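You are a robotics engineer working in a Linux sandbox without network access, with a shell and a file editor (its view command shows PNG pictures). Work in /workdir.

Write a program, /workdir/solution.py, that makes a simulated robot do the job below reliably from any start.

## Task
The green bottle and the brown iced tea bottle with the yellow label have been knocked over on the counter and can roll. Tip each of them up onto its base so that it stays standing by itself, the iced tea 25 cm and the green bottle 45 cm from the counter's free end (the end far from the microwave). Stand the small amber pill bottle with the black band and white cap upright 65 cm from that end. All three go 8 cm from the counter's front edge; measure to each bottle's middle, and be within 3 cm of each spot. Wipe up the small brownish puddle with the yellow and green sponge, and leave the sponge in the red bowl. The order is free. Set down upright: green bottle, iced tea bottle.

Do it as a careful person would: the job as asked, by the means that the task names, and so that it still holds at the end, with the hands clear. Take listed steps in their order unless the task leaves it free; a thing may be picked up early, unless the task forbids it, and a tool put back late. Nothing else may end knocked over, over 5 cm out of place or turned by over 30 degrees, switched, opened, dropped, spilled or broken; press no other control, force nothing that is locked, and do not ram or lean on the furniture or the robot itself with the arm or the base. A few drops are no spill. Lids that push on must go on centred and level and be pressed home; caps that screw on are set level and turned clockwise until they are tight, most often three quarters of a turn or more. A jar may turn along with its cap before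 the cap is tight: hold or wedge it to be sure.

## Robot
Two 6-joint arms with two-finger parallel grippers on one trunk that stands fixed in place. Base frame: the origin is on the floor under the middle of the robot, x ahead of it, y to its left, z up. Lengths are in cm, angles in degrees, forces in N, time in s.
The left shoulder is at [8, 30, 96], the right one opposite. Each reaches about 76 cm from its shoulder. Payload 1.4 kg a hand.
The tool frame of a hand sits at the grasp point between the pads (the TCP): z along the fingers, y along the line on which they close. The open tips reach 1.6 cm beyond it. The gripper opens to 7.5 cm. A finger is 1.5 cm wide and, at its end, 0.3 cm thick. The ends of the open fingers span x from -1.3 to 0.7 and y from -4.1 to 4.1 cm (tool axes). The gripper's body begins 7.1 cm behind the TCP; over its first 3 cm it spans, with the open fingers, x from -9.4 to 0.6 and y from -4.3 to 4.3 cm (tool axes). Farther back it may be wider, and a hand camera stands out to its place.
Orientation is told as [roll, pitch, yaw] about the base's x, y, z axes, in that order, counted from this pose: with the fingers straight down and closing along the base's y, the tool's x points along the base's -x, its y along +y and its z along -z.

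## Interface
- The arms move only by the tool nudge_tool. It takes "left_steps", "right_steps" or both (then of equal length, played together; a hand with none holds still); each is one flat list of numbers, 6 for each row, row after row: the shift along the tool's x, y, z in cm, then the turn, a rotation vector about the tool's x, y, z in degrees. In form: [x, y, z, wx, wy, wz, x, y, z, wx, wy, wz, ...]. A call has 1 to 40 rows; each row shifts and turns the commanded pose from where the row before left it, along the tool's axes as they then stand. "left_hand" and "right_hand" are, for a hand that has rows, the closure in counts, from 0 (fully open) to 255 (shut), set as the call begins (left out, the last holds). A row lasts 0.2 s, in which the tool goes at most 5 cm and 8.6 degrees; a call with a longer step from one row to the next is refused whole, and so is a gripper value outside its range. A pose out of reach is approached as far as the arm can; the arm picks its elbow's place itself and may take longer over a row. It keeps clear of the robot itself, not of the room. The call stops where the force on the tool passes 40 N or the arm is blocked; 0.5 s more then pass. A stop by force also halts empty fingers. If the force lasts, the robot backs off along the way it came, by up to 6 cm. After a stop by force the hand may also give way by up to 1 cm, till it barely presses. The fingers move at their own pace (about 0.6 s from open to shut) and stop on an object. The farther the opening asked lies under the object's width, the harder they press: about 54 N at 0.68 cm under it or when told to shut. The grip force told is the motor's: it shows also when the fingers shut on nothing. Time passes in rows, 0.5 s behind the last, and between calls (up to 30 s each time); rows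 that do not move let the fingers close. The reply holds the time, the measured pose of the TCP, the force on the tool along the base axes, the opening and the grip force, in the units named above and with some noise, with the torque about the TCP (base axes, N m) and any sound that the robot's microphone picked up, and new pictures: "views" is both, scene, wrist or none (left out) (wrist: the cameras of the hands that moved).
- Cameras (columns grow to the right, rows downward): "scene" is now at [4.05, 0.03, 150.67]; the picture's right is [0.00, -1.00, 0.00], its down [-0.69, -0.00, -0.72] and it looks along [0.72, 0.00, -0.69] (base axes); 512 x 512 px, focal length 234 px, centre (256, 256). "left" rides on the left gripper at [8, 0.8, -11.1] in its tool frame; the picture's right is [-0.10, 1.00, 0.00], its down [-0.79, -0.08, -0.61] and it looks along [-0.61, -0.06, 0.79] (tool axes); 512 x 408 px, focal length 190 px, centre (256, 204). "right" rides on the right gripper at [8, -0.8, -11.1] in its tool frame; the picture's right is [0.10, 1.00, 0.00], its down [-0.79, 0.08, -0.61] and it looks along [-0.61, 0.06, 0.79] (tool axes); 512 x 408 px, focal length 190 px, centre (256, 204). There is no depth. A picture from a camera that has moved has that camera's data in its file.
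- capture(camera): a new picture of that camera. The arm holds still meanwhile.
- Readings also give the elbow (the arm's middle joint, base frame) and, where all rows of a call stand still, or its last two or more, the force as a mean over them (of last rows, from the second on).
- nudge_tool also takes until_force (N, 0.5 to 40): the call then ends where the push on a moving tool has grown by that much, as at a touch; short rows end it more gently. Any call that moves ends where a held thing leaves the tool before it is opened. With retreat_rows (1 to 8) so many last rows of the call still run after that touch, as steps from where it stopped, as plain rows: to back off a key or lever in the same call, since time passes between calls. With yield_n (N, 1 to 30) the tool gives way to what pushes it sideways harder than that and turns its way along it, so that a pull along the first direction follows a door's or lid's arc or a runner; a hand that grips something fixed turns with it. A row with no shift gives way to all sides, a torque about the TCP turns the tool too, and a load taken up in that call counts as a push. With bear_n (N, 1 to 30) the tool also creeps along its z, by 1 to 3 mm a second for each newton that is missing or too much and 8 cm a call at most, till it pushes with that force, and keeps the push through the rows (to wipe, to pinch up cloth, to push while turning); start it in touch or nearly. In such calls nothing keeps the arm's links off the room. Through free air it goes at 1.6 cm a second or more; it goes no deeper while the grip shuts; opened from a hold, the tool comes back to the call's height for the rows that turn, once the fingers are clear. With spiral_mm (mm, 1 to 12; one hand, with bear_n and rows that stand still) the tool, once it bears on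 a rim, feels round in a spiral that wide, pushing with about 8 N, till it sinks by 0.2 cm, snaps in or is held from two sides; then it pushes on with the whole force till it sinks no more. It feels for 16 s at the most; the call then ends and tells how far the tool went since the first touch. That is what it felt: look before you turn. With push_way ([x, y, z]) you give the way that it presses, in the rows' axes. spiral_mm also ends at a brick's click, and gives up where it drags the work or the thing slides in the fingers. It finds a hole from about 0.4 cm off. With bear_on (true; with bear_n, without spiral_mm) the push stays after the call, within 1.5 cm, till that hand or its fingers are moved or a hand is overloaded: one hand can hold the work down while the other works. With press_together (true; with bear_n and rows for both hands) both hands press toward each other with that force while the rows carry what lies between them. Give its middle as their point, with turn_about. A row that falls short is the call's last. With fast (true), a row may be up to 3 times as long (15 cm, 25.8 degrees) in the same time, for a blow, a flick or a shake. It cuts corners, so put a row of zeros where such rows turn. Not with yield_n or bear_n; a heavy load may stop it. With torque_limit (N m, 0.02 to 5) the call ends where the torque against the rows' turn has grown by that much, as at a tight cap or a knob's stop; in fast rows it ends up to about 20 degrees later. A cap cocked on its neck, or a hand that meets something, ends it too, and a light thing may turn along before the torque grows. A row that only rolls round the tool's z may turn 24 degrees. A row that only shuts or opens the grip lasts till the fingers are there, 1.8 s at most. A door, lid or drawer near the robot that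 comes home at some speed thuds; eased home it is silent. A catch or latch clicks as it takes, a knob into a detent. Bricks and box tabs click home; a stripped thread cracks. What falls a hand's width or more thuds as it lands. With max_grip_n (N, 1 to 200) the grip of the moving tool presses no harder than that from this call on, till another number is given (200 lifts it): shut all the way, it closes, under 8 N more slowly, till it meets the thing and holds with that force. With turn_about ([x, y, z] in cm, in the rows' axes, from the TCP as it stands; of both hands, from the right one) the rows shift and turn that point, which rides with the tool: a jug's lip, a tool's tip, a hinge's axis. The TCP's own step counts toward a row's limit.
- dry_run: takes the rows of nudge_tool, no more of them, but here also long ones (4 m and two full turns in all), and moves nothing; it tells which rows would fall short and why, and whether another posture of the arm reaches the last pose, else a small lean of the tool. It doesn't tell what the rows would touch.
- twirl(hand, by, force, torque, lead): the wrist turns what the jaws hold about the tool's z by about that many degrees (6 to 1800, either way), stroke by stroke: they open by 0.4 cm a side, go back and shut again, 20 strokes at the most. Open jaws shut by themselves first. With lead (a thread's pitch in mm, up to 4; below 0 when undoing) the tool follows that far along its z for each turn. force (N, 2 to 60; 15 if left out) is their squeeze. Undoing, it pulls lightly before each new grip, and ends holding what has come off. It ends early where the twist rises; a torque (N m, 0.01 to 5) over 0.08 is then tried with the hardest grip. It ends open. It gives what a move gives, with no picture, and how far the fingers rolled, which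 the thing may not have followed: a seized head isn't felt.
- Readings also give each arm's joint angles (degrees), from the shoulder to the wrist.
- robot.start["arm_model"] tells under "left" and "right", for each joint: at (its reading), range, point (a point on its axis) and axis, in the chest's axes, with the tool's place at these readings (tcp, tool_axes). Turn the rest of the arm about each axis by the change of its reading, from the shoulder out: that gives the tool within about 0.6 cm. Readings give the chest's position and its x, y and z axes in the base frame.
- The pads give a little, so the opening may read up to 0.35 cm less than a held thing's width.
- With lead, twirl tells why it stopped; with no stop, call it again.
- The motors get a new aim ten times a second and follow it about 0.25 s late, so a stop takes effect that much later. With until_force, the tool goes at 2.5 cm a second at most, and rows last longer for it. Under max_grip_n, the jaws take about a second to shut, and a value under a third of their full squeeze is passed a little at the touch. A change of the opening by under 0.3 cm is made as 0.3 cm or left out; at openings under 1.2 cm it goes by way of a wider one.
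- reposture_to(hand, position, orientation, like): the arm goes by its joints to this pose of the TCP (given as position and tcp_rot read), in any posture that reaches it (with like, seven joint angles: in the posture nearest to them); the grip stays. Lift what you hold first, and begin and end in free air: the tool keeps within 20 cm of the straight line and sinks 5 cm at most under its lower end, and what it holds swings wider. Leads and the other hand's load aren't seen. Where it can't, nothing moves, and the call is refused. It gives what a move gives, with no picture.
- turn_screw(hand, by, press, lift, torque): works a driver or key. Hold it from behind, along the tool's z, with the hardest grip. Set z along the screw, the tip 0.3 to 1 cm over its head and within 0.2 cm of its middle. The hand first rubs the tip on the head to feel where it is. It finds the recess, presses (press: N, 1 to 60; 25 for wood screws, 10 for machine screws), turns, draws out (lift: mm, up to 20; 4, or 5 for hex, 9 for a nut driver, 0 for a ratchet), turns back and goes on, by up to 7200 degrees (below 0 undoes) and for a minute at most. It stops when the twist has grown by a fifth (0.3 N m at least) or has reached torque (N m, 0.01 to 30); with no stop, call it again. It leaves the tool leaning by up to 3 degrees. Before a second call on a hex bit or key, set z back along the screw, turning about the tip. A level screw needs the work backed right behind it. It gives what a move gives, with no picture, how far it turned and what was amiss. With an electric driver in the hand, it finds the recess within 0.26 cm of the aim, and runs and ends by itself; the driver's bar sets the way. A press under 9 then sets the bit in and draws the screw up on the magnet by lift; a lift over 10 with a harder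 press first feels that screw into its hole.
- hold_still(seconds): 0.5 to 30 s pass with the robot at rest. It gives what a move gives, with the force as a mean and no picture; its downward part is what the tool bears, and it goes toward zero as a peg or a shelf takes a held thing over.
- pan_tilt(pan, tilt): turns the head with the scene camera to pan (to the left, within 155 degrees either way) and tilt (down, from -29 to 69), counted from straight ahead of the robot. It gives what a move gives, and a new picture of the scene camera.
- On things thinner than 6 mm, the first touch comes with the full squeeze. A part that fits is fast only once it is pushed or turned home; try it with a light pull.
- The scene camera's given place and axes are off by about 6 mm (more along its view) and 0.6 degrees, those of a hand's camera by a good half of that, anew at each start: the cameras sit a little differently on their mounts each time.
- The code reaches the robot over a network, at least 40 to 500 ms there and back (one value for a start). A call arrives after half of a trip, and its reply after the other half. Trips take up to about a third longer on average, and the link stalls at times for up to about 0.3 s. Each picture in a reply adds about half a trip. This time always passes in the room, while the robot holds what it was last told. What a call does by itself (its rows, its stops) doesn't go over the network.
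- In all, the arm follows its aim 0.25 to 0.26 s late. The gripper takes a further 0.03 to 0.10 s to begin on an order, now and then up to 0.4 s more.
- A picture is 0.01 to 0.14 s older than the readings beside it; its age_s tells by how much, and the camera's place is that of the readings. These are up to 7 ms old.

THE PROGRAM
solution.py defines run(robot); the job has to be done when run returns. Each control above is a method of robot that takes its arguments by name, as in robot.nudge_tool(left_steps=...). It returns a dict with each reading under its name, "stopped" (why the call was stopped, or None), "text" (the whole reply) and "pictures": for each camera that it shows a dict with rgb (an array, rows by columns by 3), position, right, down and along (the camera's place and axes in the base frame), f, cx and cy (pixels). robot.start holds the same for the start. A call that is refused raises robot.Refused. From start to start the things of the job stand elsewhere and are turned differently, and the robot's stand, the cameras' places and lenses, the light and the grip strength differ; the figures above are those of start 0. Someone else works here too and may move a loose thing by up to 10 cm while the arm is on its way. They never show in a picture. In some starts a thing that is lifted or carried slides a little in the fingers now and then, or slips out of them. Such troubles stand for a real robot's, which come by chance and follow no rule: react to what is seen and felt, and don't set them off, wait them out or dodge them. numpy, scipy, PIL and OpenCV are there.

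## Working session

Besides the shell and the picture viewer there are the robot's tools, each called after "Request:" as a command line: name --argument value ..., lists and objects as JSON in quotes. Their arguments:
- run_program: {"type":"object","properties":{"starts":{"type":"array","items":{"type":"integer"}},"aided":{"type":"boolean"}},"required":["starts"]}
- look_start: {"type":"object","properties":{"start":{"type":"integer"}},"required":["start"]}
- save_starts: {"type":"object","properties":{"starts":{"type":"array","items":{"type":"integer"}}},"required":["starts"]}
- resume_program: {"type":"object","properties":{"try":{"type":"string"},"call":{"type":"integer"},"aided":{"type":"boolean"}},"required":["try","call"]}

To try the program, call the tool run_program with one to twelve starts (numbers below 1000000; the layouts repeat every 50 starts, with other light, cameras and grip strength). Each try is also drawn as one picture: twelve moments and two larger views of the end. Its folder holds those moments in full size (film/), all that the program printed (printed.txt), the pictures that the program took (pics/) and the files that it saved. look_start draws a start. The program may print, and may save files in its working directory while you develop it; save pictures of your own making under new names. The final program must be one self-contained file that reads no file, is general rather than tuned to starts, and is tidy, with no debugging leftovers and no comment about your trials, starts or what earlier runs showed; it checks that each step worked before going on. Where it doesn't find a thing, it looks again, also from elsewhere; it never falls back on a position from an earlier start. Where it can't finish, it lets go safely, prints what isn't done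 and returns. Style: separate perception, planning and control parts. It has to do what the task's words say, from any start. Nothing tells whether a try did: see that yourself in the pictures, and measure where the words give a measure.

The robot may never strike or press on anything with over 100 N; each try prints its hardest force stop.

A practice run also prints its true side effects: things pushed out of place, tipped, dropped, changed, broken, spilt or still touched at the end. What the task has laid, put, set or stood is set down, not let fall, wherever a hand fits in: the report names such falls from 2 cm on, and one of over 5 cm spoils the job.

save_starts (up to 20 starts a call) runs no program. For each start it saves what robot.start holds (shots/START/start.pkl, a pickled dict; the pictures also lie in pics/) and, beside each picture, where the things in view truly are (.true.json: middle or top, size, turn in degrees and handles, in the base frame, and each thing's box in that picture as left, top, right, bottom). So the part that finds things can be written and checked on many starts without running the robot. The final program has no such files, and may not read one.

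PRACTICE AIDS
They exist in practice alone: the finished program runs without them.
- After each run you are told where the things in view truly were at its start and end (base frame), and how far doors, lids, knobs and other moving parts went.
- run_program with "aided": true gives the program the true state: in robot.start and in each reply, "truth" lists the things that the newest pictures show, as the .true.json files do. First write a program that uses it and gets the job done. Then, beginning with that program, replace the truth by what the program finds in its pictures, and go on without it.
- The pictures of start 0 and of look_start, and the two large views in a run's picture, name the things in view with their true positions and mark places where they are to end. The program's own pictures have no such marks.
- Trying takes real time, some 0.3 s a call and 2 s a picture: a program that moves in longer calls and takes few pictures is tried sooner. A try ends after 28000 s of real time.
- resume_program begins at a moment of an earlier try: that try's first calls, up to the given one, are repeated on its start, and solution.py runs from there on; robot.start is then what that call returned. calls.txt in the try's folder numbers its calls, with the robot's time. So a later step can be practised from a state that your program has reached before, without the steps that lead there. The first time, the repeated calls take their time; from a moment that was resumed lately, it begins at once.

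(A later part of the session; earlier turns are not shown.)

```bash
cd /workdir; ls; ls runs | tail -30; wc -l parts/*.py; cat dev/b.sh
```

```text
dev
old
parts
pics
runs
shots
solution.py
start0
view
014_start162
014_start165
014_start168
014_start34
014_start39
015_start165
016_start223
016_start224
016_start225
016_start226
016_start227
016_start228
016_start229
016_start230
016_start231
016_start233
016_start235
016_start236
017_start237
017_start238
017_start240
017_start242
017_start243
017_start244
017_start245
017_start246
017_start247
017_start248
017_start249
017_start278
   13 parts/00_head.py
  229 parts/10_geom.py
  191 parts/20_world.py
  532 parts/30_percept.py
  391 parts/40_plan.py
  154 parts/50_control.py
  304 parts/60_job.py
 1814 total
#!/bin/bash
cd /workdir; cat parts/*.py dev/spy.py "$@" > solution.py; python3 -c "import solution"
```

```bash
cd /workdir; cat parts/00_head.py parts/10_geom.py parts/20_world.py
```

```text
"""Stand three bottles on their spots, wipe up the puddle, leave the sponge in the bowl.

Lengths are in cm. Poses are 4x4 matrices in the base frame.
"""
from dataclasses import dataclass, field, replace
from functools import cache
from itertools import product

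import cv2
import numpy as np
from scipy.optimize import least_squares, minimize
from scipy.spatial.transform import Rotation


# ======================================================================================
# Geometry and kinematics
# ======================================================================================

UP = np.array([0.0, 0.0, 1.0])
SIDES = ("left", "right")
FINGERS_DOWN = np.diag([-1.0, 1.0, -1.0])


def unit(v):
    v = np.asarray(v, float)
    return v / np.maximum(np.linalg.norm(v, axis=-1, keepdims=True), 1e-9)


def heading(degrees):
    a = np.radians(degrees)
    return np.stack([np.cos(a), np.sin(a), np.zeros_like(a)], -1)


def level_distance(a, b):
    return np.linalg.norm((a - b)[..., :2], axis=-1)


def angle_between(a, b):
    return np.degrees(np.arccos(np.clip(np.dot(unit(a), unit(b)), -1, 1)))


def turn(axes, degrees):
    return Rotation.from_euler(axes, degrees, degrees=True).as_matrix()


def bearing(vector):
    return np.degrees(np.arctan2(vector[..., 1], vector[..., 0]))


def spin(vectors):
    """Rotation matrices for any array of rotation vectors in degrees."""
    vectors = np.nan_to_num(vectors)
    matrices = Rotation.from_rotvec(vectors.reshape(-1, 3), degrees=True).as_matrix()
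    return matrices.reshape(vectors.shape + (3,))


def twist_of(rotation):
    return Rotation.from_matrix(rotation).as_rotvec(degrees=True)


def frame(rotation=np.eye(3), position=(0, 0, 0)):
    rotation, position = np.asarray(rotation, float), np.asarray(position, float)
    pose = np.zeros(np.broadcast_shapes(rotation.shape[:-2], position.shape[:-1]) + (4, 4))
    pose[..., :3, :3], pose[..., :3, 3], pose[..., 3, 3] = rotation, position, 1
    return pose


def axis_frame(axis, position):
    """A frame with its z along the axis and its y level."""
    z = unit(axis)
    y = unit(np.cross(z, UP)) if abs(z[2]) < 0.9 else unit(np.cross(z, [1.0, 0, 0]))
    return frame(np.stack([np.cross(y, z), y, z], -1), position)


def shifted(pose, offset):
    return frame(position=offset) @ pose


def backed(pose, distance):
    """The tool pose drawn back along its fingers."""
    return pose @ frame(position=(0, 0, -distance))


def transform(pose, points):
    return points @ np.swapaxes(pose[..., :3, :3], -1, -2) + pose[..., None, :3, 3]


def pose_gap(a, b):
    """Distance in cm and in degrees between two poses."""
    return np.linalg.norm(a[:3, 3] - b[:3, 3]), np.linalg.norm(twist_of(a[:3, :3].T @ b[:3, :3]))


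def close(a, b, distance, twist):
    return np.all(np.less(pose_gap(a, b), (distance, twist)))


def line(a, b, step=1.0):
    """Poses on the straight way from a to b, both included."""
    distance, twist = pose_gap(a, b)
    t = np.linspace(0, 1, int(max(distance, twist / 2.5) / step) + 2)[:, None]
    return frame(a[:3, :3] @ spin(t * twist_of(a[:3, :3].T @ b[:3, :3])),
                 a[:3, 3] + t * (b[:3, 3] - a[:3, 3]))


class Kinematics:
    """Closed-form model of one arm; joint angles in degrees, any number of poses at once."""

    SHOULDER, UPPER, BEND, LOWER, WRIST = 2.0, 26.4, 6.0, 24.5, 7.4
    FOREARM, CRANK = np.hypot(LOWER, BEND), np.arctan2(BEND, LOWER)
    TOOL = np.array([4.4, 0.0, 16.63])
    LOW = np.array([-148.0, -88.0, 26.0, -88.0, 2.0, -118.0])
    HIGH = np.array([173.0, 118.0, 175.0, 88.0, 178.0, 118.0])

    def __init__(self, side):
        self.side, self.sign = side, 1 if side == "left" else -1
        self.base = np.array([6.0, 30.0 * self.sign, 96.0])

    def forward(self, joints):
        """Tool pose, and the places of shoulder, elbow, the forearm's bend and two wrist joints."""
        q = np.radians(joints)
        azimuth = -self.sign * q[..., 0]
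        out = heading(np.degrees(azimuth))

        def direction(elevation):
            return out * np.cos(elevation)[..., None] + UP * np.sin(elevation)[..., None]

        forearm = np.pi / 2 - q[..., 1] - q[..., 2]
        pitch = q[..., 3] - forearm
        shoulder = self.base + self.SHOULDER * out
        elbow = shoulder + self.UPPER * direction(np.pi / 2 - q[..., 1])
        bend = elbow + self.BEND * direction(forearm + np.pi / 2)
        wrist = bend + self.LOWER * direction(forearm)
        hand = wrist + self.WRIST * direction(-pitch)
        yaw = (self.sign * (q[..., 4] - np.pi / 2))[..., None]
        roll = (-self.sign * q[..., 5])[..., None]
        z = np.cos(yaw) * direction(-pitch) + np.sin(yaw) * np.cross(UP, out)
        unrolled = direction(-pitch - np.pi / 2)
        x = np.cos(roll) * unrolled + np.sin(roll) * np.cross(z, unrolled)
        rotation = np.stack([x, np.cross(z, x), z], -1)
        return (frame(rotation, hand + rotation @ self.TOOL),
                np.stack([shoulder, elbow, bend, wrist, hand], -2))

    def inverse(self, pose):
        """Joint angles for a tool pose; NaN where it is too far or too near."""
        x, z = pose[..., :3, 0], pose[..., :3, 2]
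        hand = pose[..., :3, 3] - pose[..., :3, :3] @ self.TOOL - self.base
        azimuth = np.arctan2(hand[..., 1], hand[..., 0])
        out = heading(np.degrees(azimuth))
        yaw = np.arcsin(np.clip((z * np.cross(UP, out)).sum(-1), -1, 1))
        pitch = np.arctan2(-z[..., 2], (z * out).sum(-1))
        reach = (hand * out).sum(-1) - self.SHOULDER - self.WRIST * np.cos(pitch)
        rise = hand[..., 2] + self.WRIST * np.sin(pitch)
        span, a, b = np.hypot(reach, rise), self.UPPER, self.FOREARM
        with np.errstate(invalid="ignore"):
            upper = np.arctan2(rise, reach) + np.arccos((a * a + span**2 - b * b) / (2 * a * span))
            bend = np.pi - np.arccos((a * a + b * b - span**2) / (2 * a * b)) + self.CRANK
        unrolled = -np.sin(pitch)[..., None] * out - np.cos(pitch)[..., None] * UP
        roll = np.arctan2((x * np.cross(z, unrolled)).sum(-1), (x * unrolled).sum(-1))
        return np.degrees(np.stack([-self.sign * azimuth, np.pi / 2 - upper, bend,
                                    pitch + upper - bend, np.pi / 2 + self.sign * yaw,
                                    -self.sign * roll], -1))

    def margin(self, joints):
        """Degrees left to the nearest joint limit."""
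        room = np.minimum(joints - self.LOW, self.HIGH - joints).min(-1)
        return np.nan_to_num(room, nan=-99.0)


class Arm(Kinematics):
    """The kinematics, corrected by what pictures have shown of the readings' error.

    The real hand is turned and shifted against the readings by amounts that ride partly
    with the arm's upright plane and partly with the tool.
    """

    def __init__(self, side):
        super().__init__(side)
        self.error, self.doubt = np.zeros((6, 2)), np.eye(6)

    def carriers(self, read):
        out = unit((read[..., :3, 3] - read[..., :3, :3] @ self.TOOL - self.base) * [1, 1, 0])
        plane = np.stack([out, np.cross(UP, out), np.broadcast_to(UP, out.shape)], -1)
        return np.concatenate([plane, read[..., :3, :3]], -1)

    def corrected(self, pose, read, sign):
        error = sign * self.carriers(read) @ self.error
        return frame(spin(error[..., 0]) @ pose[..., :3, :3], pose[..., :3, 3] + error[..., 1])

    def pose(self, joints):
        read = self.forward(joints)[0]
        return self.corrected(read, read, 1)

    def as_read(self, pose):
        read = pose
        for _ in range(3):
            read = self.corrected(pose, read, -1)
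        return read

    def joints(self, pose):
        return self.inverse(self.as_read(pose))

    def learn(self, joints, seen):
        """A Kalman step that makes the model fit the pose in which the hand was seen."""
        read = self.forward(joints)[0]
        carriers, doubt = self.carriers(read), self.doubt + 0.04 * np.eye(6)
        gap = np.stack([twist_of(seen[:3, :3] @ read[:3, :3].T), seen[:3, 3] - read[:3, 3]], 1)
        gain = doubt @ carriers.T @ np.linalg.inv(carriers @ doubt @ carriers.T + 0.01 * np.eye(3))
        self.error = self.error + gain @ (gap - carriers @ self.error)
        self.doubt = doubt - gain @ carriers @ doubt

    def hand_spheres(self, opening):
        """Spheres (x, y, z, radius) in the tool frame: each finger, rack, motor, camera."""
        x, z, radius = np.transpose([
            (0.4, 1.3, 0.3), (-1.0, 1.3, 0.3), (0.2, -0.4, 0.5), (-1.9, -0.4, 0.5),
            (0.0, -2.2, 0.7), (-3.3, -2.4, 0.7), (-0.3, -4.0, 1.0), (-2.6, -4.2, 1.0),
            (-4.8, -4.4, 0.9), (-0.5, -5.8, 1.2), (-4.0, -6.0, 1.2), (-7.8, -6.3, 1.2)])
        fingers = [np.stack([x, sign * (opening / 2 + radius), z, radius], 1) for sign in (-1, 1)]
        rack = np.array([(x, y, -8.2, 1.7) for x in (-1.1, -4.4, -7.7) for y in (-3.3, 0, 3.3)])
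        motor = np.array([(-4.4, 0, -11.5, 3.2), (-4.4, 0, -14.0, 3.2)])
        y = 0.8 * self.sign
        camera = np.array([(0.5, 0, -12, 1.0), (2.8, y / 2, -11.8, 1.0), (5.2, y, -11.5, 1.0),
                           (8.0, y, -11.1, 2.0)])
        return fingers + [rack, motor, camera]

    def link_spheres(self, joints):
        """Spheres (x, y, z, radius) in the base frame: upper arm, forearm, wrist."""
        shoulder, elbow, bend, wrist, hand = np.moveaxis(self.forward(joints)[1], -2, 0)
        sideways = np.cross(UP, unit((shoulder - self.base) * [1, 1, 0]))
        yaw_motor = hand + 5.5 * np.cross(unit(hand - wrist), sideways)

        def chain(points, radius):
            points = np.stack(points, -2)
            return np.concatenate([points, np.full_like(points[..., :1], radius)], -1)

        return [chain([shoulder + t * (elbow - shoulder) for t in (0.1, 0.4, 0.7, 1.0)], 5.5),
                chain([elbow] + [bend + t * (wrist - bend) for t in (0, 0.25, 0.5, 0.75, 1.0)], 4.8),
                chain([hand, yaw_motor], 4.0)]


def placed(pose, spheres):
    centres = transform(pose, spheres[:, :3])
    return np.concatenate([centres, np.broadcast_to(spheres[:, 3:], centres[..., :1].shape)], -1)

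# ======================================================================================
# The things and the room
# ======================================================================================

COUNTER_TOP = 92.5
COUNTER_DEPTH = 68.0
FULL_OPENING = 7.5
FROM_FRONT_EDGE = 8.0
SPOT_TOLERANCE = 1.7


def band(low, high, low_radius, high_radius=None):
    """Outline points of a slice of a round thing."""
    ring = heading(np.arange(0.0, 360.0, 18.0))
    return np.vstack([ring * low_radius + UP * low, ring * (high_radius or low_radius) + UP * high])


def slab(low, high):
    """Outline points of a layer of the sponge, whose corners are rounded."""
    outline = [(4.5, 2.4), (4.3, 2.8), (3.9, 3.0)]
    return np.array([(x * sx, y * sy, z) for (x, y), sx, sy, z
                     in product(outline, (-1, 1), (-1, 1), (low, high))])


@dataclass(frozen=True, eq=False)
class Kind:
    """What a thing looks like. Its frame lies in its base, with z toward its top."""

    name: str
    parts: tuple            # (colour or None for any, outline points) of convex parts
    tubes: tuple            # (low, high, inner radius, outer radius) of what can be bumped
    marker: tuple = ()      # a colour that gives the thing away, and its height over the base
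    width: float = 0.0      # where it is gripped
    hold: float = 0.0       # height of the grip over its base
    from_end: float = 0.0   # a bottle's spot, from the counter's free end
    core: tuple = (0, 0)    # half length and width of a box that the tubes are wrapped round

    @property
    def height(self):
        return self.tubes[-1][1]

    @property
    def outline(self):
        return np.vstack([points for _, points in self.parts])

    @property
    def spheres(self):
        """Outline points, and balls along the axis that fill the gaps between them."""
        core = [(0, 0, z, min(outer, z, self.height - z)) for low, high, _, outer in self.tubes
                for z in np.arange(low + 1.5, high, 2.5)]
        points = self.outline[::1 if len(self.outline) < 50 else 3]
        return np.vstack([np.pad(points, ((0, 0), (0, 1))), core])


TEA = Kind("iced tea bottle",
           ((None, band(0, 4.0, 3.2, 3.3)), ("label", band(4.0, 11.55, 3.33)),
            (None, band(11.55, 16.9, 3.3, 1.9)), (None, band(16.9, 18.45, 1.8)),
            ("teal", band(18.45, 20.5, 2.05))),
           ((0, 14.5, None, 3.3), (14.5, 20.6, None, 2.3)), ("teal", 19.5), 6.6, 9.0, 25.0)
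GREEN = Kind("green bottle",
             (("green", np.vstack([band(0, 0.9, 2.1, 2.7), band(0.9, 9, 2.7)])),
              ("green", np.vstack([band(9, 10.6, 2.7, 2.3), band(10.6, 13.1, 2.3, 1.3)])),
              ("green", band(13.1, 15.3, 1.55))),
             ((0, 11, None, 2.7), (11, 15.3, None, 1.8)), ("green", 6.5), 5.4, 6.8, 45.0)
PILLS = Kind("pill bottle",
             (("pills", band(0, 6.2, 2.35)), ("black", band(6.2, 10.5, 2.35)),
              (None, band(10.5, 12.3, 2.5, 2.7)), ("white", band(12.3, 12.4, 2.7))),
             ((0, 11, None, 2.35), (11, 12.4, None, 2.7)), ("white", 11.8), 4.7, 7.5, 65.0)
SPONGE = Kind("sponge", (("yellow", slab(0, 2.4)), ("scourer", slab(2.4, 3.1))),
              ((0, 3.1, None, 0.6),), ("sponge", 1.55), 6.0, 2.2, core=(3.9, 2.4))
BOWL = Kind("red bowl",
            (("bowl", np.vstack([band(0, 1.8, 3.5, 5.2), band(3.8, 5.9, 6.3, 7.0)])),),
            ((0, 0.7, None, 4.4), (0.7, 1.8, 3.9, 5.2), (1.8, 3.0, 5.0, 5.9),
             (3.0, 4.4, 5.7, 6.5), (4.4, 5.9, 6.3, 7.0)), ("bowl", 3.0))
BOTTLES = (GREEN, TEA, PILLS)
KINDS = BOTTLES + (SPONGE, BOWL)


@dataclass(eq=False)
class Thing:
    kind: Kind
    pose: np.ndarray

    @property
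    def axis(self):
        return self.pose[:3, 2]

    @property
    def middle(self):
        return self.pose[:3, 3] + self.axis * self.kind.height / 2

    @property
    def upright(self):
        return self.axis[2] > 0.9

    @property
    def tall(self):
        return self.upright and self.kind in BOTTLES

    @property
    def on_edge(self):
        return self.kind is SPONGE and abs(self.axis[2]) < 0.5

    def moved(self, change):
        return Thing(self.kind, change @ self.pose)

    def distance(self, points):
        """Distance of points from the surface, negative inside."""
        local = (points - self.pose[:3, 3]) @ self.pose[:3, :3]
        x, y = (np.maximum(np.abs(local[..., i]) - self.kind.core[i], 0) for i in (0, 1))
        along, radius = local[..., 2], np.hypot(x, y)
        nearest = np.inf
        for low, high, inner, outer in self.kind.tubes:
            a = np.maximum(low - along, along - high)
            b = radius - outer if inner is None else np.maximum(inner - radius, radius - outer)
            gap = np.hypot(np.maximum(a, 0), np.maximum(b, 0)) + np.minimum(np.maximum(a, b), 0)
            nearest = np.minimum(nearest, gap)
        return nearest


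def standing(kind, place, yaw=0.0):
    return Thing(kind, frame(turn("z", yaw), [place[0], place[1], COUNTER_TOP]))


def lying(kind, middle, yaw):
    axis = heading(float(yaw))
    centre = np.array([middle[0], middle[1], COUNTER_TOP + kind.width / 2])
    return Thing(kind, axis_frame(axis, centre - axis * kind.height / 2))


def resting(kind, rotation):
    """A thing that is turned in some way and touches the counter with its lowest point."""
    return Thing(kind, frame(rotation, (COUNTER_TOP - (kind.outline @ rotation[2]).min()) * UP))


def cylinder(place, radius, height):
    """Something that only has to be kept clear of."""
    return standing(Kind("obstacle", ((None, band(0, height, radius)),), ((0, height, None, radius),)), place)


@dataclass
class Counter:
    """The counter's frame: x from the front edge to the wall, y from the free end."""

    pose: np.ndarray

    def point(self, depth, from_end):
        return self.pose[:3, :3] @ [depth, from_end, 0.0] + self.pose[:3, 3]

    def local(self, points):
        return (points - self.pose[:3, 3]) @ self.pose[:3, :3]

    def spot(self, kind):
        return self.point(FROM_FRONT_EDGE, kind.from_end)

    def inset(self, points):
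        """How far points lie inside the outline of the top."""
        x, y, _ = np.moveaxis(self.local(points), -1, 0)
        return np.minimum(np.minimum(x, y), COUNTER_DEPTH - x)

    def distance(self, points):
        x, y, z = np.moveaxis(self.local(points), -1, 0)
        handles = np.where(z < -6, 2.0, 0.0)
        gaps = np.stack([-x - handles, -y, z])
        block = np.linalg.norm(np.maximum(gaps, 0), axis=0) + np.minimum(gaps.max(0), 0)
        return np.minimum(block, COUNTER_DEPTH - x)


@dataclass
class World:
    """What is known of the counter, in the frame of the scene view that showed it."""

    view: "View"
    counter: Counter
    things: dict
    clutter: list
    puddle: np.ndarray = None

    def others(self, *kinds):
        return [thing for kind, thing in self.things.items() if kind not in kinds] + self.clutter

    def on_spot(self, kind):
        bottle = self.things.get(kind)
        return bool(bottle) and bottle.upright and level_distance(
            bottle.middle, self.counter.spot(kind)) < SPOT_TOLERANCE

    @property
    def sponge_in_bowl(self):
        sponge, bowl = self.things.get(SPONGE), self.things.get(BOWL)
        return bool(sponge and bowl) and level_distance(sponge.middle, bowl.middle) < 4
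```

```bash
cd /workdir; cat parts/30_percept.py
```

```text
# ======================================================================================
# Perception
# ======================================================================================

COUNTER_COLOUR = np.array([1.10, 0.98, 0.91], np.float32)
SLAB_THICKNESS = 3.0
EDGE_BLUR = 0.5    # bright or coloured ground seems to reach so far over the counter's edges
GOOD_MATCH = 0.5
BALL = unit([p for p in product((-1, 0, 1), repeat=3) if any(p)])


def ramp(value, low, high):
    """Rises from 0 at low to 1 at high (falls if high is the smaller)."""
    return np.clip((value - low) / (high - low), 0, 1)


def between(value, low, high, soft):
    return ramp(value, low - soft, low + soft) * ramp(value, high + soft, high - soft)


COLOURS = {
    "green": lambda h, s, v: between(h, 88, 155, 8) * ramp(s, 0.14, 0.32) * ramp(v, 0.3, 0.5),
    "scourer": lambda h, s, v: between(h, 95, 162, 10) * ramp(s, 0.10, 0.24) * ramp(v, 0.4, 0.6),
    "teal": lambda h, s, v: between(h, 158, 205, 8) * ramp(s, 0.12, 0.34) * ramp(v, 0.35, 0.55),
    "yellow": lambda h, s, v: between(h, 37, 75, 6) * ramp(s, 0.25, 0.42) * ramp(v, 0.6, 0.9),
    "amber": lambda h, s, v: between(h, 12, 45, 5) * ramp(s, 0.40, 0.60) * ramp(v, 0.4, 0.6),
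    "brown": lambda h, s, v: between(h, 0, 30, 5) * ramp(s, 0.30, 0.50),
    "red": lambda h, s, v: between(h, -16, 7, 4) * ramp(s, 0.42, 0.66) * ramp(v, 0.25, 0.5),
    "white": lambda h, s, v: ramp(s, 0.35, 0.22) * ramp(v, 1.4, 2.1),
    "black": lambda h, s, v: ramp(v, 0.70, 0.42),
    "vivid": lambda h, s, v: ramp(s, 0.42, 0.58),
}
MIXTURES = {"label": ("yellow", "white"), "pills": ("amber", "white"),
            "sponge": ("yellow", "scourer"), "foreign": ("vivid", "white")}


def grid(x_range, y_range, per_cm, height=COUNTER_TOP):
    """Points of a level raster; rows run along x, columns along y."""
    x, y = np.meshgrid(np.arange(*x_range, 1 / per_cm), np.arange(*y_range, 1 / per_cm), indexing="ij")
    return np.stack([x, y, np.full_like(x, height)], -1)


def filled(vessel, contents):
    """A vessel's colour map, with that of its contents added inside its outline."""
    patch = np.ones((5, 5))
    inside = cv2.morphologyEx(np.uint8(vessel > 0.5), cv2.MORPH_CLOSE, patch)
    for contour in cv2.findContours(inside, cv2.RETR_EXTERNAL, cv2.CHAIN_APPROX_SIMPLE)[0]:
        cv2.fillConvexPoly(inside, cv2.convexHull(contour), 1)
    return np.maximum(vessel, inside * cv2.dilate(contents, patch))


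def camera_pose(picture):
    axes = np.stack([picture["right"], picture["down"], picture["along"]], 1)
    return frame(Rotation.from_matrix(axes).as_matrix(), picture["position"])


class View:
    """A picture, its camera's pose, and which of its pixels the robot may cover."""

    def __init__(self, picture, pose, robot_parts, counter=None, grey=None):
        self.pose, self.focal, self.counter = pose, picture["f"], counter
        self.centre = np.array([picture["cx"], picture["cy"]]) - 0.5
        self.rgb = np.asarray(picture["rgb"], np.float32)
        self.size = np.array(self.rgb.shape[1::-1])
        self.free = 1 - self.mask([(s[:, None, :3] + 1.08 * s[:, None, 3:] * BALL).reshape(-1, 3)
                                   for s in robot_parts], grow=2)
        self.grey = self.counter_colour() if grey is None else grey
        self.rgb = self.rgb * (COUNTER_COLOUR / self.grey)
        hue, saturation, value = cv2.split(cv2.cvtColor(self.rgb, cv2.COLOR_RGB2HSV))
        self.hsv = (hue + 60) % 360 - 60, saturation, value
        self.maps = {}

    def counter_colour(self):
        """The colour in which this camera shows the grey marble."""
        points = self.hit(np.mgrid[:self.size[0]:4, :self.size[1]:4].T)
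        inside = (self.counter.inset(points) > 2 if self.counter else
                  np.all(np.abs(points[..., :2] - [63, 12]) < [22, 28], -1))
        colours = self.rgb[::4, ::4]
        marble = inside & (self.free[::4, ::4] > 0) & (colours.min(2) > 0.6 * colours.max(2))
        colours = colours[marble] if marble.sum() > 50 else colours.reshape(-1, 3)
        return np.maximum(np.median(colours, 0), 5).astype(np.float32)

    def project(self, points):
        local = (points - self.pose[:3, 3]) @ self.pose[:3, :3]
        return self.centre + self.focal * local[..., :2] / np.maximum(local[..., 2:], 0.3)

    def rays(self, pixels):
        flat = (np.asarray(pixels, float) - self.centre) / self.focal
        return np.concatenate([flat, np.ones_like(flat[..., :1])], -1) @ self.pose[:3, :3].T

    def hit(self, pixels, height=COUNTER_TOP):
        """Where the pixels' rays meet a level plane."""
        rays = self.rays(pixels)
        return self.pose[:3, 3] + rays * (height - self.pose[2, 3]) / np.minimum(rays[..., 2:], -1e-3)

    def sample(self, image, points):
        pixels = np.clip(self.project(points), -10, 2000).astype(np.float32)
        return cv2.remap(image, pixels[..., 0], pixels[..., 1], cv2.INTER_LINEAR)

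    def outline(self, points):
        return cv2.convexHull(self.project(points).astype(np.float32))[:, 0]

    def mask(self, point_sets, grow=0):
        mask = np.zeros(self.size[::-1], np.uint8)
        for points in point_sets:
            if ((points - self.pose[:3, 3]) @ self.pose[:3, 2]).max() > 0.3:
                cv2.fillConvexPoly(mask, np.round(self.outline(points)).astype(np.int32), 1)
        return cv2.dilate(mask, np.ones((2 * grow + 1,) * 2, np.uint8)).astype(np.float32)

    def clear_of(self, things, grow=2):
        """Pixels that show neither the robot nor these things."""
        return self.free * (1 - self.mask([transform(t.pose, points) for t in things
                                           for _, points in t.kind.parts], grow))

    def share_in_sight(self, thing, others):
        shape = self.mask([transform(thing.pose, thing.kind.outline)])
        return (shape * self.clear_of(others, 0)).sum() / (shape.sum() + 20)

    def colour(self, name):
        """How much each pixel looks like a colour, from 0 to 1."""
        if name in self.maps:
            return self.maps[name]
        if name in COLOURS:
            image = COLOURS[name](*self.hsv).astype(np.float32)
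        elif name in MIXTURES:
            image = np.minimum(sum(self.colour(part) for part in MIXTURES[name]), 1)
        else:
            image = filled(self.colour("red"), self.colour("sponge"))
        return self.maps.setdefault(name, image)


# ---- the counter and the puddle ----------------------------------------------------------

def steps_along_rows(image, valid, width):
    """For each row that has one, the place of a clear fall from about 1 to about 0."""
    kernel = np.repeat([[1.0, -1.0]], width, 1) / width
    fall = cv2.filter2D(image, -1, kernel) * (cv2.blur(valid, (2 * width + 1, 1)) > 0.99)
    rows = np.flatnonzero(fall.max(1) > 0.7)
    return rows, fall.argmax(1)[rows]


def robust_line(u, v):
    """Slope, offset and supporters of the gently sloped line v(u) that most points lie on."""
    best = np.zeros(len(u), bool)
    for slope in np.arange(-0.15, 0.151, 0.01):
        offsets = v - slope * u
        near = np.abs(offsets[:, None] - offsets) < 0.5
        if near.size and near.sum(1).max() > best.sum():
            best = near[near.sum(1).argmax()]
    return (*np.polyfit(u[best], v[best], 1), best) if best.sum() >= 24 else None


def find_counter(view):
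    """The front edge is where the cabinet's wood ends, the free end where the wall does."""
    points = np.swapaxes(grid((15, 55), (-70, 80), 4, COUNTER_TOP - SLAB_THICKNESS), 0, 1)
    wood = view.sample(view.colour("brown"), points)
    front = points[steps_along_rows(wood, view.sample(view.free, points), 6)]
    points = grid((30, 90), (-100, 0), 4)
    wall = view.sample(view.colour("white"), points)
    end = points[steps_along_rows(wall, view.sample(view.free, points), 16)]
    front_line, end_line = robust_line(front[:, 1], front[:, 0]), robust_line(end[:, 0], end[:, 1])
    if front_line is None or end_line is None:
        return None
    slope, offset, _ = front_line
    end = end[end_line[2]].mean(0) - [0, 0.125, 0]
    y = (end[1] + slope * (end[0] - offset)) / (1 + slope**2)
    corner = [offset + slope * y - EDGE_BLUR, y - EDGE_BLUR, COUNTER_TOP]
    return Counter(frame(turn("z", -np.degrees(np.arctan(slope))), corner))


def brown_tint(view, points, per_cm, things):
    """How much yellower than the bare marble each raster point is; 0 where it is hidden."""
    seen = view.sample(view.clear_of(things), points) > 0.99
    plain = (view.sample(view.colour("vivid"), points) < 0.5) & (view.sample(view.colour("sponge"), points) < 0.8)
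    seen &= cv2.erode(np.uint8(plain), np.ones((3, 3))) > 0
    weight = cv2.GaussianBlur(np.float32(seen), (0, 0), 0.6 * per_cm)
    rgb = cv2.GaussianBlur(view.sample(view.rgb, points) * seen[..., None], (0, 0), 0.6 * per_cm)
    tint = np.log((rgb[..., 1] + 0.05 * weight + 1e-6) / (rgb[..., 2] + 0.05 * weight + 1e-6))
    if not seen.any():
        return np.zeros_like(tint), seen
    return np.where(seen, tint - np.median(tint[seen]), 0), seen


def find_puddle(view, counter, things):
    """Points on the counter that the largest brownish patch covers."""
    points = transform(counter.pose, grid((1, 56), (2, 125), 3, 0.0).reshape(-1, 3))
    points = points.reshape(165, -1, 3)
    tint, _ = brown_tint(view, points, 3, things)
    count, labels = cv2.connectedComponents(np.uint8(tint > 0.055))
    cores = [np.sum((labels == n) & (tint > 0.09)) for n in range(1, count)]
    if not cores or max(cores) < 8 * 3**2:
        return None
    return points[labels == 1 + np.argmax(cores)]


# ---- things ------------------------------------------------------------------------------

class Window:
    """Compares a thing's coloured outline with the part of a view around it."""

    def __init__(self, view, thing, margin=2.5, others=()):
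        self.view, self.kind = view, thing.kind
        self.per_cm = view.focal / max(np.linalg.norm(thing.middle - view.pose[:3, 3]), 10)
        pixels = view.project(transform(thing.pose, thing.kind.outline))
        low = np.clip(pixels.min(0) - margin * self.per_cm, 0, view.size - 8).astype(int)
        high = np.clip(pixels.max(0) + margin * self.per_cm, low + 8, view.size).astype(int)
        self.stride = int(np.ceil(np.sqrt(np.prod(high - low) / 5000)))
        rows, columns = (slice(low[i], high[i], self.stride) for i in (1, 0))
        self.pixels = np.mgrid[rows, columns][::-1].reshape(2, -1).T.astype(np.float32)

        def cut(image):
            size = self.stride | 1
            return cv2.blur(image, (size, size))[rows, columns].ravel()

        wall = cut(view.colour("white")) * (view.counter.inset(view.hit(self.pixels)) < 0)
        self.weight = cut(view.clear_of(others, 0) if others else view.free) * (1 - wall)
        if thing.kind is BOWL:
            self.weight *= 1 - cut(view.colour("sponge") * (1 - view.colour("bowl")))
        self.seen = {colour: cut(view.colour(colour)) for colour, _ in thing.kind.parts if colour}

    def outside(self, pose):
        """For each part, from the farthest on: its colour and each pixel's distance from it."""
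        eye = (self.view.pose[:3, 3] - pose[:3, 3]) @ pose[:3, 2]
        for colour, points in sorted(self.kind.parts, key=lambda p: -abs(p[1][:, 2].mean() - eye)):
            corners = self.view.outline(transform(pose, points))
            edges = np.roll(corners, -1, 0) - corners
            normals = np.float32(unit(edges[:, ::-1] * [1, -1]))
            yield colour, (normals @ self.pixels.T - (normals * corners).sum(1)[:, None]).max(0)

    def painted(self, pose, softness=1.0):
        """How much of each pixel each colour should cover."""
        paint = dict.fromkeys([*self.seen, None], 0.0)
        for colour, distance in self.outside(pose):
            cover = np.clip(0.5 - (distance - 0.3) / (1.5 * softness * self.stride), 0, 1)
            for name, before in paint.items():
                paint[name] = np.maximum(before, cover) if name == colour else before * (1 - cover)
        return paint

    def misfit(self, pose, softness):
        paint = self.painted(pose, softness)
        return np.concatenate([self.weight * (paint[colour] - seen * (1 - 0.7 * paint[None]))
                               for colour, seen in self.seen.items()])

    def match(self, pose):
        """About 1 if each colour fills its part and stays out of the surroundings."""
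        distance = np.min([distance for _, distance in self.outside(pose)], 0) / self.per_cm
        around = self.weight * (distance > 0.4) * (distance < 1.4)
        paint, scores, sizes = self.painted(pose), [], []
        for colour, seen in self.seen.items():
            inside = paint[colour] * self.weight
            scores.append(inside @ seen / (inside.sum() + 1) - 1.5 * around @ seen / (around.sum() + 1))
            sizes.append(min(inside.sum() * (self.stride / self.per_cm) ** 2 / 4, 1))
        return np.dot(scores, sizes) / max(sum(sizes), 1)


RESTING = np.array([3.0, 3.0, 0.0, 0.0, 0.0, 30.0])


def refine(views, thing, freedom=RESTING, axes=np.eye(3), pivot=None, others=()):
    """Fit a thing's pose to views. Freedom: the likely shifts and turns along the given axes."""
    pivot = thing.middle if pivot is None else pivot
    free = np.flatnonzero(freedom)

    def moved(values):
        change = np.zeros(6)
        change[free] = values * np.where(free < 3, 1, 8)
        twist = Rotation.from_rotvec(axes @ change[3:], degrees=True).as_matrix()
        return frame(twist, pivot - twist @ pivot + axes @ change[:3]) @ thing.pose

    spread = freedom[free] / np.where(free < 3, 1, 8)
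    values = np.zeros(len(free))
    for softness, margin in ((3.0, 4.0), (1.0, 1.8)):
        windows = [Window(view, Thing(thing.kind, moved(values)), margin, others) for view in views]

        def residuals(v):
            return np.concatenate([w.misfit(moved(v), softness) for w in windows] + [2 * v / spread])

        def slopes(v):
            here = residuals(v)
            return np.stack([(residuals(v + 0.03 * step) - here) / 0.03 for step in np.eye(len(v))], 1)

        values = least_squares(residuals, values, slopes, method="lm", max_nfev=14, xtol=1e-3).x
    return Thing(thing.kind, moved(values)), [w.match(moved(values)) for w in windows]


def resting_guesses(view, kind, pixel):
    """Ways in which a thing could rest so that its marker part shows at this pixel."""
    guesses = [standing(kind, (0, 0))]
    if kind in BOTTLES:
        guesses += [lying(kind, (0, 0), yaw) for yaw in range(0, 360, 20)]
    if kind is SPONGE:
        guesses = [resting(kind, turn("xz", angles))
                   for angles in product(range(0, 360, 90), range(0, 180, 30))]
    for guess in guesses:
        centre = guess.pose[:3, 3] + guess.axis * kind.marker[1]
        yield Thing(kind, shifted(guess.pose, view.hit(pixel, centre[2]) - centre))


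def blobs(view, mask, counter, least_area):
    """Pixels of each patch of the mask that is over the counter and large enough (cm2)."""
    count, labels, stats, centres = cv2.connectedComponentsWithStats(np.uint8(mask))
    for n in range(1, count):
        place = view.hit(centres[n], COUNTER_TOP + 5)
        area = stats[n, cv2.CC_STAT_AREA] * (np.linalg.norm(place - view.pose[:3, 3]) / view.focal) ** 2
        if area > least_area and counter.inset(place) > -6 and counter.local(place)[1] < 135:
            yield np.argwhere(labels == n)[:, ::-1]


def find_thing(view, counter, kind, others=()):
    """The best match for a kind of thing that rests on the counter, and how good it is."""
    marked = view.colour(kind.marker[0]) * view.clear_of(others, 0) > 0.5
    marked = cv2.morphologyEx(np.uint8(marked), cv2.MORPH_OPEN, np.ones((4, 4)))
    rough = [(Window(view, guess, others=others).match(guess.pose), guess)
             for pixels in blobs(view, marked, counter, 4.0)
             for guess in resting_guesses(view, kind, pixels.mean(0))
             if counter.inset(guess.middle) > 0]
    chosen = []
    for _, guess in sorted(rough, key=lambda pair: -pair[0]):
        if not any(close(guess.pose, other.pose, 8, 45) for other in chosen):
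            chosen.append(guess)
    chosen = chosen[:4] + [guess for guess in chosen[4:] if guess.tall][:1]
    fits = [refine([view], guess, others=others) for guess in chosen]
    fits = [(thing, match * ramp(view.share_in_sight(thing, others), 0, 0.6)) for thing, (match,) in fits]
    return max(fits, key=lambda fit: fit[1], default=(None, 0.0))


def find_things(view, counter, known):
    """The known things and the others that a view shows; a better match has first claim to a place."""
    things = dict(known)
    for _ in range(2):
        fits = [find_thing(view, counter, kind, list(things.values()))
                for kind in KINDS if kind not in things]
        for thing, match in sorted(fits, key=lambda fit: -fit[1]):
            note("found", thing and thing.kind.name, match, thing and counter.local(thing.middle), thing and thing.axis)
            if match > GOOD_MATCH and all(other.distance(thing.middle) > 0 for other in things.values()):
                things[thing.kind] = thing
        if BOWL in things and holds_sponge(view, things[BOWL], [things[k] for k in BOTTLES if k in things]):
            things[SPONGE] = Thing(SPONGE, shifted(things[BOWL].pose, 2 * UP))
    return things


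def holds_sponge(view, bowl, bottles):
    mouth = view.mask([transform(bowl.pose, band(4.0, BOWL.height, 5.0))]) * view.clear_of(bottles)
    note("sponge share", (mouth * view.colour("sponge")).sum() / (mouth.sum() + 1))
    return (mouth * view.colour("sponge")).sum() > 0.06 * mouth.sum() + 5


def is_gone(view, thing, others):
    """Whether a view shows the place of a thing, but not the thing."""
    return (view.share_in_sight(thing, others) > 0.7
            and Window(view, thing, others=others).match(thing.pose) < 0.6 * GOOD_MATCH)


def find_again(views, thing, others):
    """Where a resting thing is now, near its last place or else anywhere; or None."""
    freedom = np.array([2.0, 2.0, 0.2 if thing.kind in BOTTLES else 0.0, 0.0, 0.0, 15.0])
    thing, matches = refine(views, thing, freedom, others=others)
    note("again", thing.kind.name, np.array(matches))
    if max(matches) < 1.2 * GOOD_MATCH or matches[0] < 0.8 * GOOD_MATCH:
        fits = [find_thing(view, view.counter, thing.kind, others) for view in views]
        fits = [refine(views, found, others=others) for found, _ in fits if found] + [(thing, matches)]
        thing, matches = max(fits, key=lambda fit: sum(fit[1]))
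        note("searched", thing.kind.name, np.array(matches))
    return thing if max(matches) > 0.8 * GOOD_MATCH else None


def find_clutter(view, counter, things):
    """Upright cylinders around whatever else stands on the counter."""
    odd = cv2.morphologyEx(np.uint8(view.colour("foreign") * view.clear_of(things, 3) > 0.5),
                           cv2.MORPH_CLOSE, np.ones((3, 3)))
    top = grid((0, COUNTER_DEPTH + 1), (0, 141), 1 / 4, 0.0).reshape(-1, 3)
    odd = cv2.morphologyEx(odd * np.uint8(view.mask([transform(counter.pose, top + [1, 1, 0])])),
                           cv2.MORPH_OPEN, np.ones((7, 7)))
    clutter = []
    for pixels in blobs(view, odd, counter, 12.0):
        eye = view.pose[:3, 3]
        ground = (view.hit(pixels) - eye)[:, :2]
        away = unit(ground.mean(0))
        near, far = (ground @ away).min(), (ground @ away).max()
        radius = np.clip(np.ptp(ground @ [-away[1], away[0]]) / 2, 3, 6)
        height = np.clip((eye[2] - COUNTER_TOP) * (1 - (near + 2 * radius) / far) + 4, 8, 28)
        clutter.append(cylinder(eye[:2] + away * (near + radius), radius, height))
    return clutter


# ---- a thing between the fingers -----------------------------------------------------------

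def edges(view, kind, blur):
    """Which way the colours rise at each pixel; about 1 long at clear edges, whatever the light."""
    rgb = np.log(view.rgb + 0.15)
    image = np.dstack([rgb - 0.6 * rgb.mean(2, keepdims=True), view.colour(kind.marker[0])])
    image = cv2.GaussianBlur(image, (0, 0), blur)
    slopes = [cv2.Sobel(image, -1, 1 - axis, axis) * blur for axis in (0, 1)]
    size = np.sqrt(sum(slope**2 for slope in slopes).sum(2, keepdims=True))
    return [slope * view.free[..., None] / (size + 0.4) for slope in slopes]


class Likeness:
    """How a thing looked when it was gripped; later views tell from this how it has slid."""

    BLURS = (6, 3, 1.5)
    STEP = np.array([0.08, 0.08, 0.4, 0.7, 0.4])    # along the tool's x and z, about its x, y, z
    WIDE = np.array(list(product(range(-6, 7), range(-6, 7), [0], range(-4, 5), [0])))
    NEAR = np.array(list(product((0, -1, 1), repeat=5)))

    def __init__(self, view, thing):
        shown = cv2.erode(view.free, np.ones((7, 7))) * (1 - view.clear_of([thing], 3))
        pixels = np.argwhere(shown > 0.5)[:, ::-1]
        rays = unit(view.rays(np.random.default_rng(0).permutation(pixels)[:1200]))
        points = view.pose[:3, 3] + rays
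        for _ in range(25):
            points += rays * (thing.distance(points)[:, None] - 0.2)
        points = np.vstack([points[thing.distance(points) < 0.3], thing.middle])
        self.points = transform(np.linalg.inv(thing.pose), points)
        self.looks = [[view.sample(slope, points[None]) for slope in edges(view, thing.kind, blur)]
                      for blur in self.BLURS]
        self.recognised = True

    def follow(self, view, tool, load):
        """How the load lies in the tool's frame now."""
        def slid(changes):
            return frame(spin(changes[..., 2:]), changes[..., [0, 0, 1]] * [1, 0, 1]) @ load.pose

        def score(changes, slopes, looks):
            points = transform(tool @ slid(changes), self.points)
            alike = sum((view.sample(slope, points) * look).sum((1, 2)) for slope, look in zip(slopes, looks))
            return alike / (np.square(looks).sum() + 10) - 0.004 * np.linalg.norm(changes / self.STEP, axis=1)

        best = np.zeros(5)
        for blur, looks in zip(self.BLURS, self.looks):
            slopes = edges(view, load.kind, blur)
            for steps in [self.WIDE] * (blur == self.BLURS[0]) + [self.NEAR / 2] * 3:
                changes = np.vstack([np.zeros(5), best + steps * blur * self.STEP])
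                scores = score(changes, slopes, looks)
                best = changes[scores.argmax()]
        note("in hand", len(self.points), best, scores[0], scores.max())
        self.recognised = scores.max() > 0.35
        return Thing(load.kind, slid(best)) if scores.max() > max(scores[0] + 0.05, 0.15) else load


# ---- where a hand's camera really is -----------------------------------------------------

FINGERTIPS = np.array([[0.38, -3.98, 1.0], [0.38, 3.98, 1.0]])


def find_mount(picture, mount):
    """The camera's pose on the hand, from where the open fingertips stand out against the wall."""
    view, tips = View(picture, mount, [], grey=COUNTER_COLOUR), []
    for column, row in np.round(view.project(FINGERTIPS)).astype(int) - 22:
        grey = view.rgb[row:row + 44, column:column + 44].mean(2)
        dark = np.argwhere(grey < 0.5 * grey.max())
        if len(dark) < 60 or dark[0, 0] == 0:
            return mount
        tips.append(dark[:60].mean(0)[::-1] + (column, row))
    across = [np.eye(3) - np.outer(ray, ray) for ray in unit(view.rays(tips))]
    eye = np.linalg.solve(sum(across), sum(a @ tip for a, tip in zip(across, FINGERTIPS)))
    note("mount", eye - mount[:3, 3])
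    return frame(mount[:3, :3], eye) if np.linalg.norm(eye - mount[:3, 3]) < 2 else mount


def marble(view, points, counter, things):
    """The counter's pattern on a raster of 4 points a cm, and where it is in sight."""
    seen = (view.sample(view.clear_of(things, 3), points) > 0.99) & (counter.inset(points) > 0.5)
    grey = np.log(view.rgb.mean(2) + 0.1)
    fine = cv2.resize(points.astype(np.float32), None, fx=2, fy=2, interpolation=cv2.INTER_LINEAR)
    grey = cv2.resize(view.sample(grey, fine), points.shape[1::-1], interpolation=cv2.INTER_AREA)

    def smooth(sigma):
        weight = cv2.GaussianBlur(np.float32(seen), (0, 0), sigma)
        return cv2.GaussianBlur(grey * seen, (0, 0), sigma) / np.maximum(weight, 1e-3)

    return np.float32(np.tanh((smooth(1.2) - smooth(7.0)) / 0.15) * seen), seen


def pattern_matches(wrist, scene, counter, things, search):
    """Pixels of the wrist view and the places on the counter that the scene view gives them."""
    half, reach = 12, int(4 * search)
    eye = wrist.pose[:3, 3]
    middle = eye + 14 * wrist.pose[:3, 2]
    points = grid((-30, 30), (-30, 30), 4) + middle * [1, 1, 0]
    (near, near_seen), (far, far_seen) = (marble(v, points, counter, things) for v in (wrist, scene))
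    near_seen &= unit(points - eye)[..., 2] < -0.3
    pixels, places = [], []
    starts = range(half + reach, len(points) - half - reach, 10)
    for i, j in product(starts, starts):
        patch = np.s_[i - half:i + half + 1, j - half:j + half + 1]
        if near_seen[patch].mean() < 0.8 or far_seen[patch].mean() < 0.7:
            continue
        area = far[i - half - reach:i + half + reach + 1, j - half - reach:j + half + reach + 1]
        scores = cv2.matchTemplate(area, near[patch], cv2.TM_CCOEFF_NORMED)
        a, b = np.unravel_index(scores.argmax(), scores.shape)
        if scores[a, b] < 0.5 or min(a, b) == 0 or max(a, b) == 2 * reach:
            continue
        peak = [(s[0] - s[2]) / (2 * (s[0] - 2 * s[1] + s[2]) - 1e-9)
                for s in (scores[a - 1:a + 2, b], scores[a, b - 1:b + 2])]
        pixels.append(wrist.project(points[i, j]))
        places.append(points[i, j] + np.array([a - reach + peak[0], b - reach + peak[1], 0]) / 4)
    return np.reshape(pixels, (-1, 2)), np.reshape(places, (-1, 3))


def locate_hand(wrist, tool, scene, counter, things):
    """Move a wrist view to where its pattern fits the scene view; the tool's pose, or None."""
    expected, pivot = wrist.pose, tool[:3, 3]
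    spread = np.array([0.8, 0.8, 0.8, 4.0, 4.0, 4.0])

    def correction(change):
        twist = Rotation.from_rotvec(change[3:], degrees=True).as_matrix()
        return frame(twist, pivot - twist @ pivot + change[:3])

    change, agreeing = np.zeros(6), 0
    for search in (4.5, 3.0, 1.5, 1.0):
        pixels, places = pattern_matches(wrist, scene, counter, things, search)

        def gaps(c):
            wrist.pose = correction(c) @ expected
            return np.linalg.norm(wrist.hit(pixels) - places, axis=1)

        def residuals(c, tolerance):
            wrist.pose = correction(c) @ expected
            gap = (wrist.hit(pixels) - places)[:, :2]
            size = (gap**2).sum(1, keepdims=True) / tolerance**2 + 1e-9
            return np.concatenate([(gap / 0.3 * np.sqrt(np.log1p(size) / size)).ravel(), c / spread])

        for tolerance in (search / 3, search / 5):
            change = least_squares(residuals, change, args=(tolerance,), max_nfev=30).x
        agreeing = np.sum(gaps(change) < 0.3)
    if agreeing < 12 or np.any(np.abs(change) > 3.5 * spread):
        wrist.pose = expected
        return None
    return correction(change) @ tool
```

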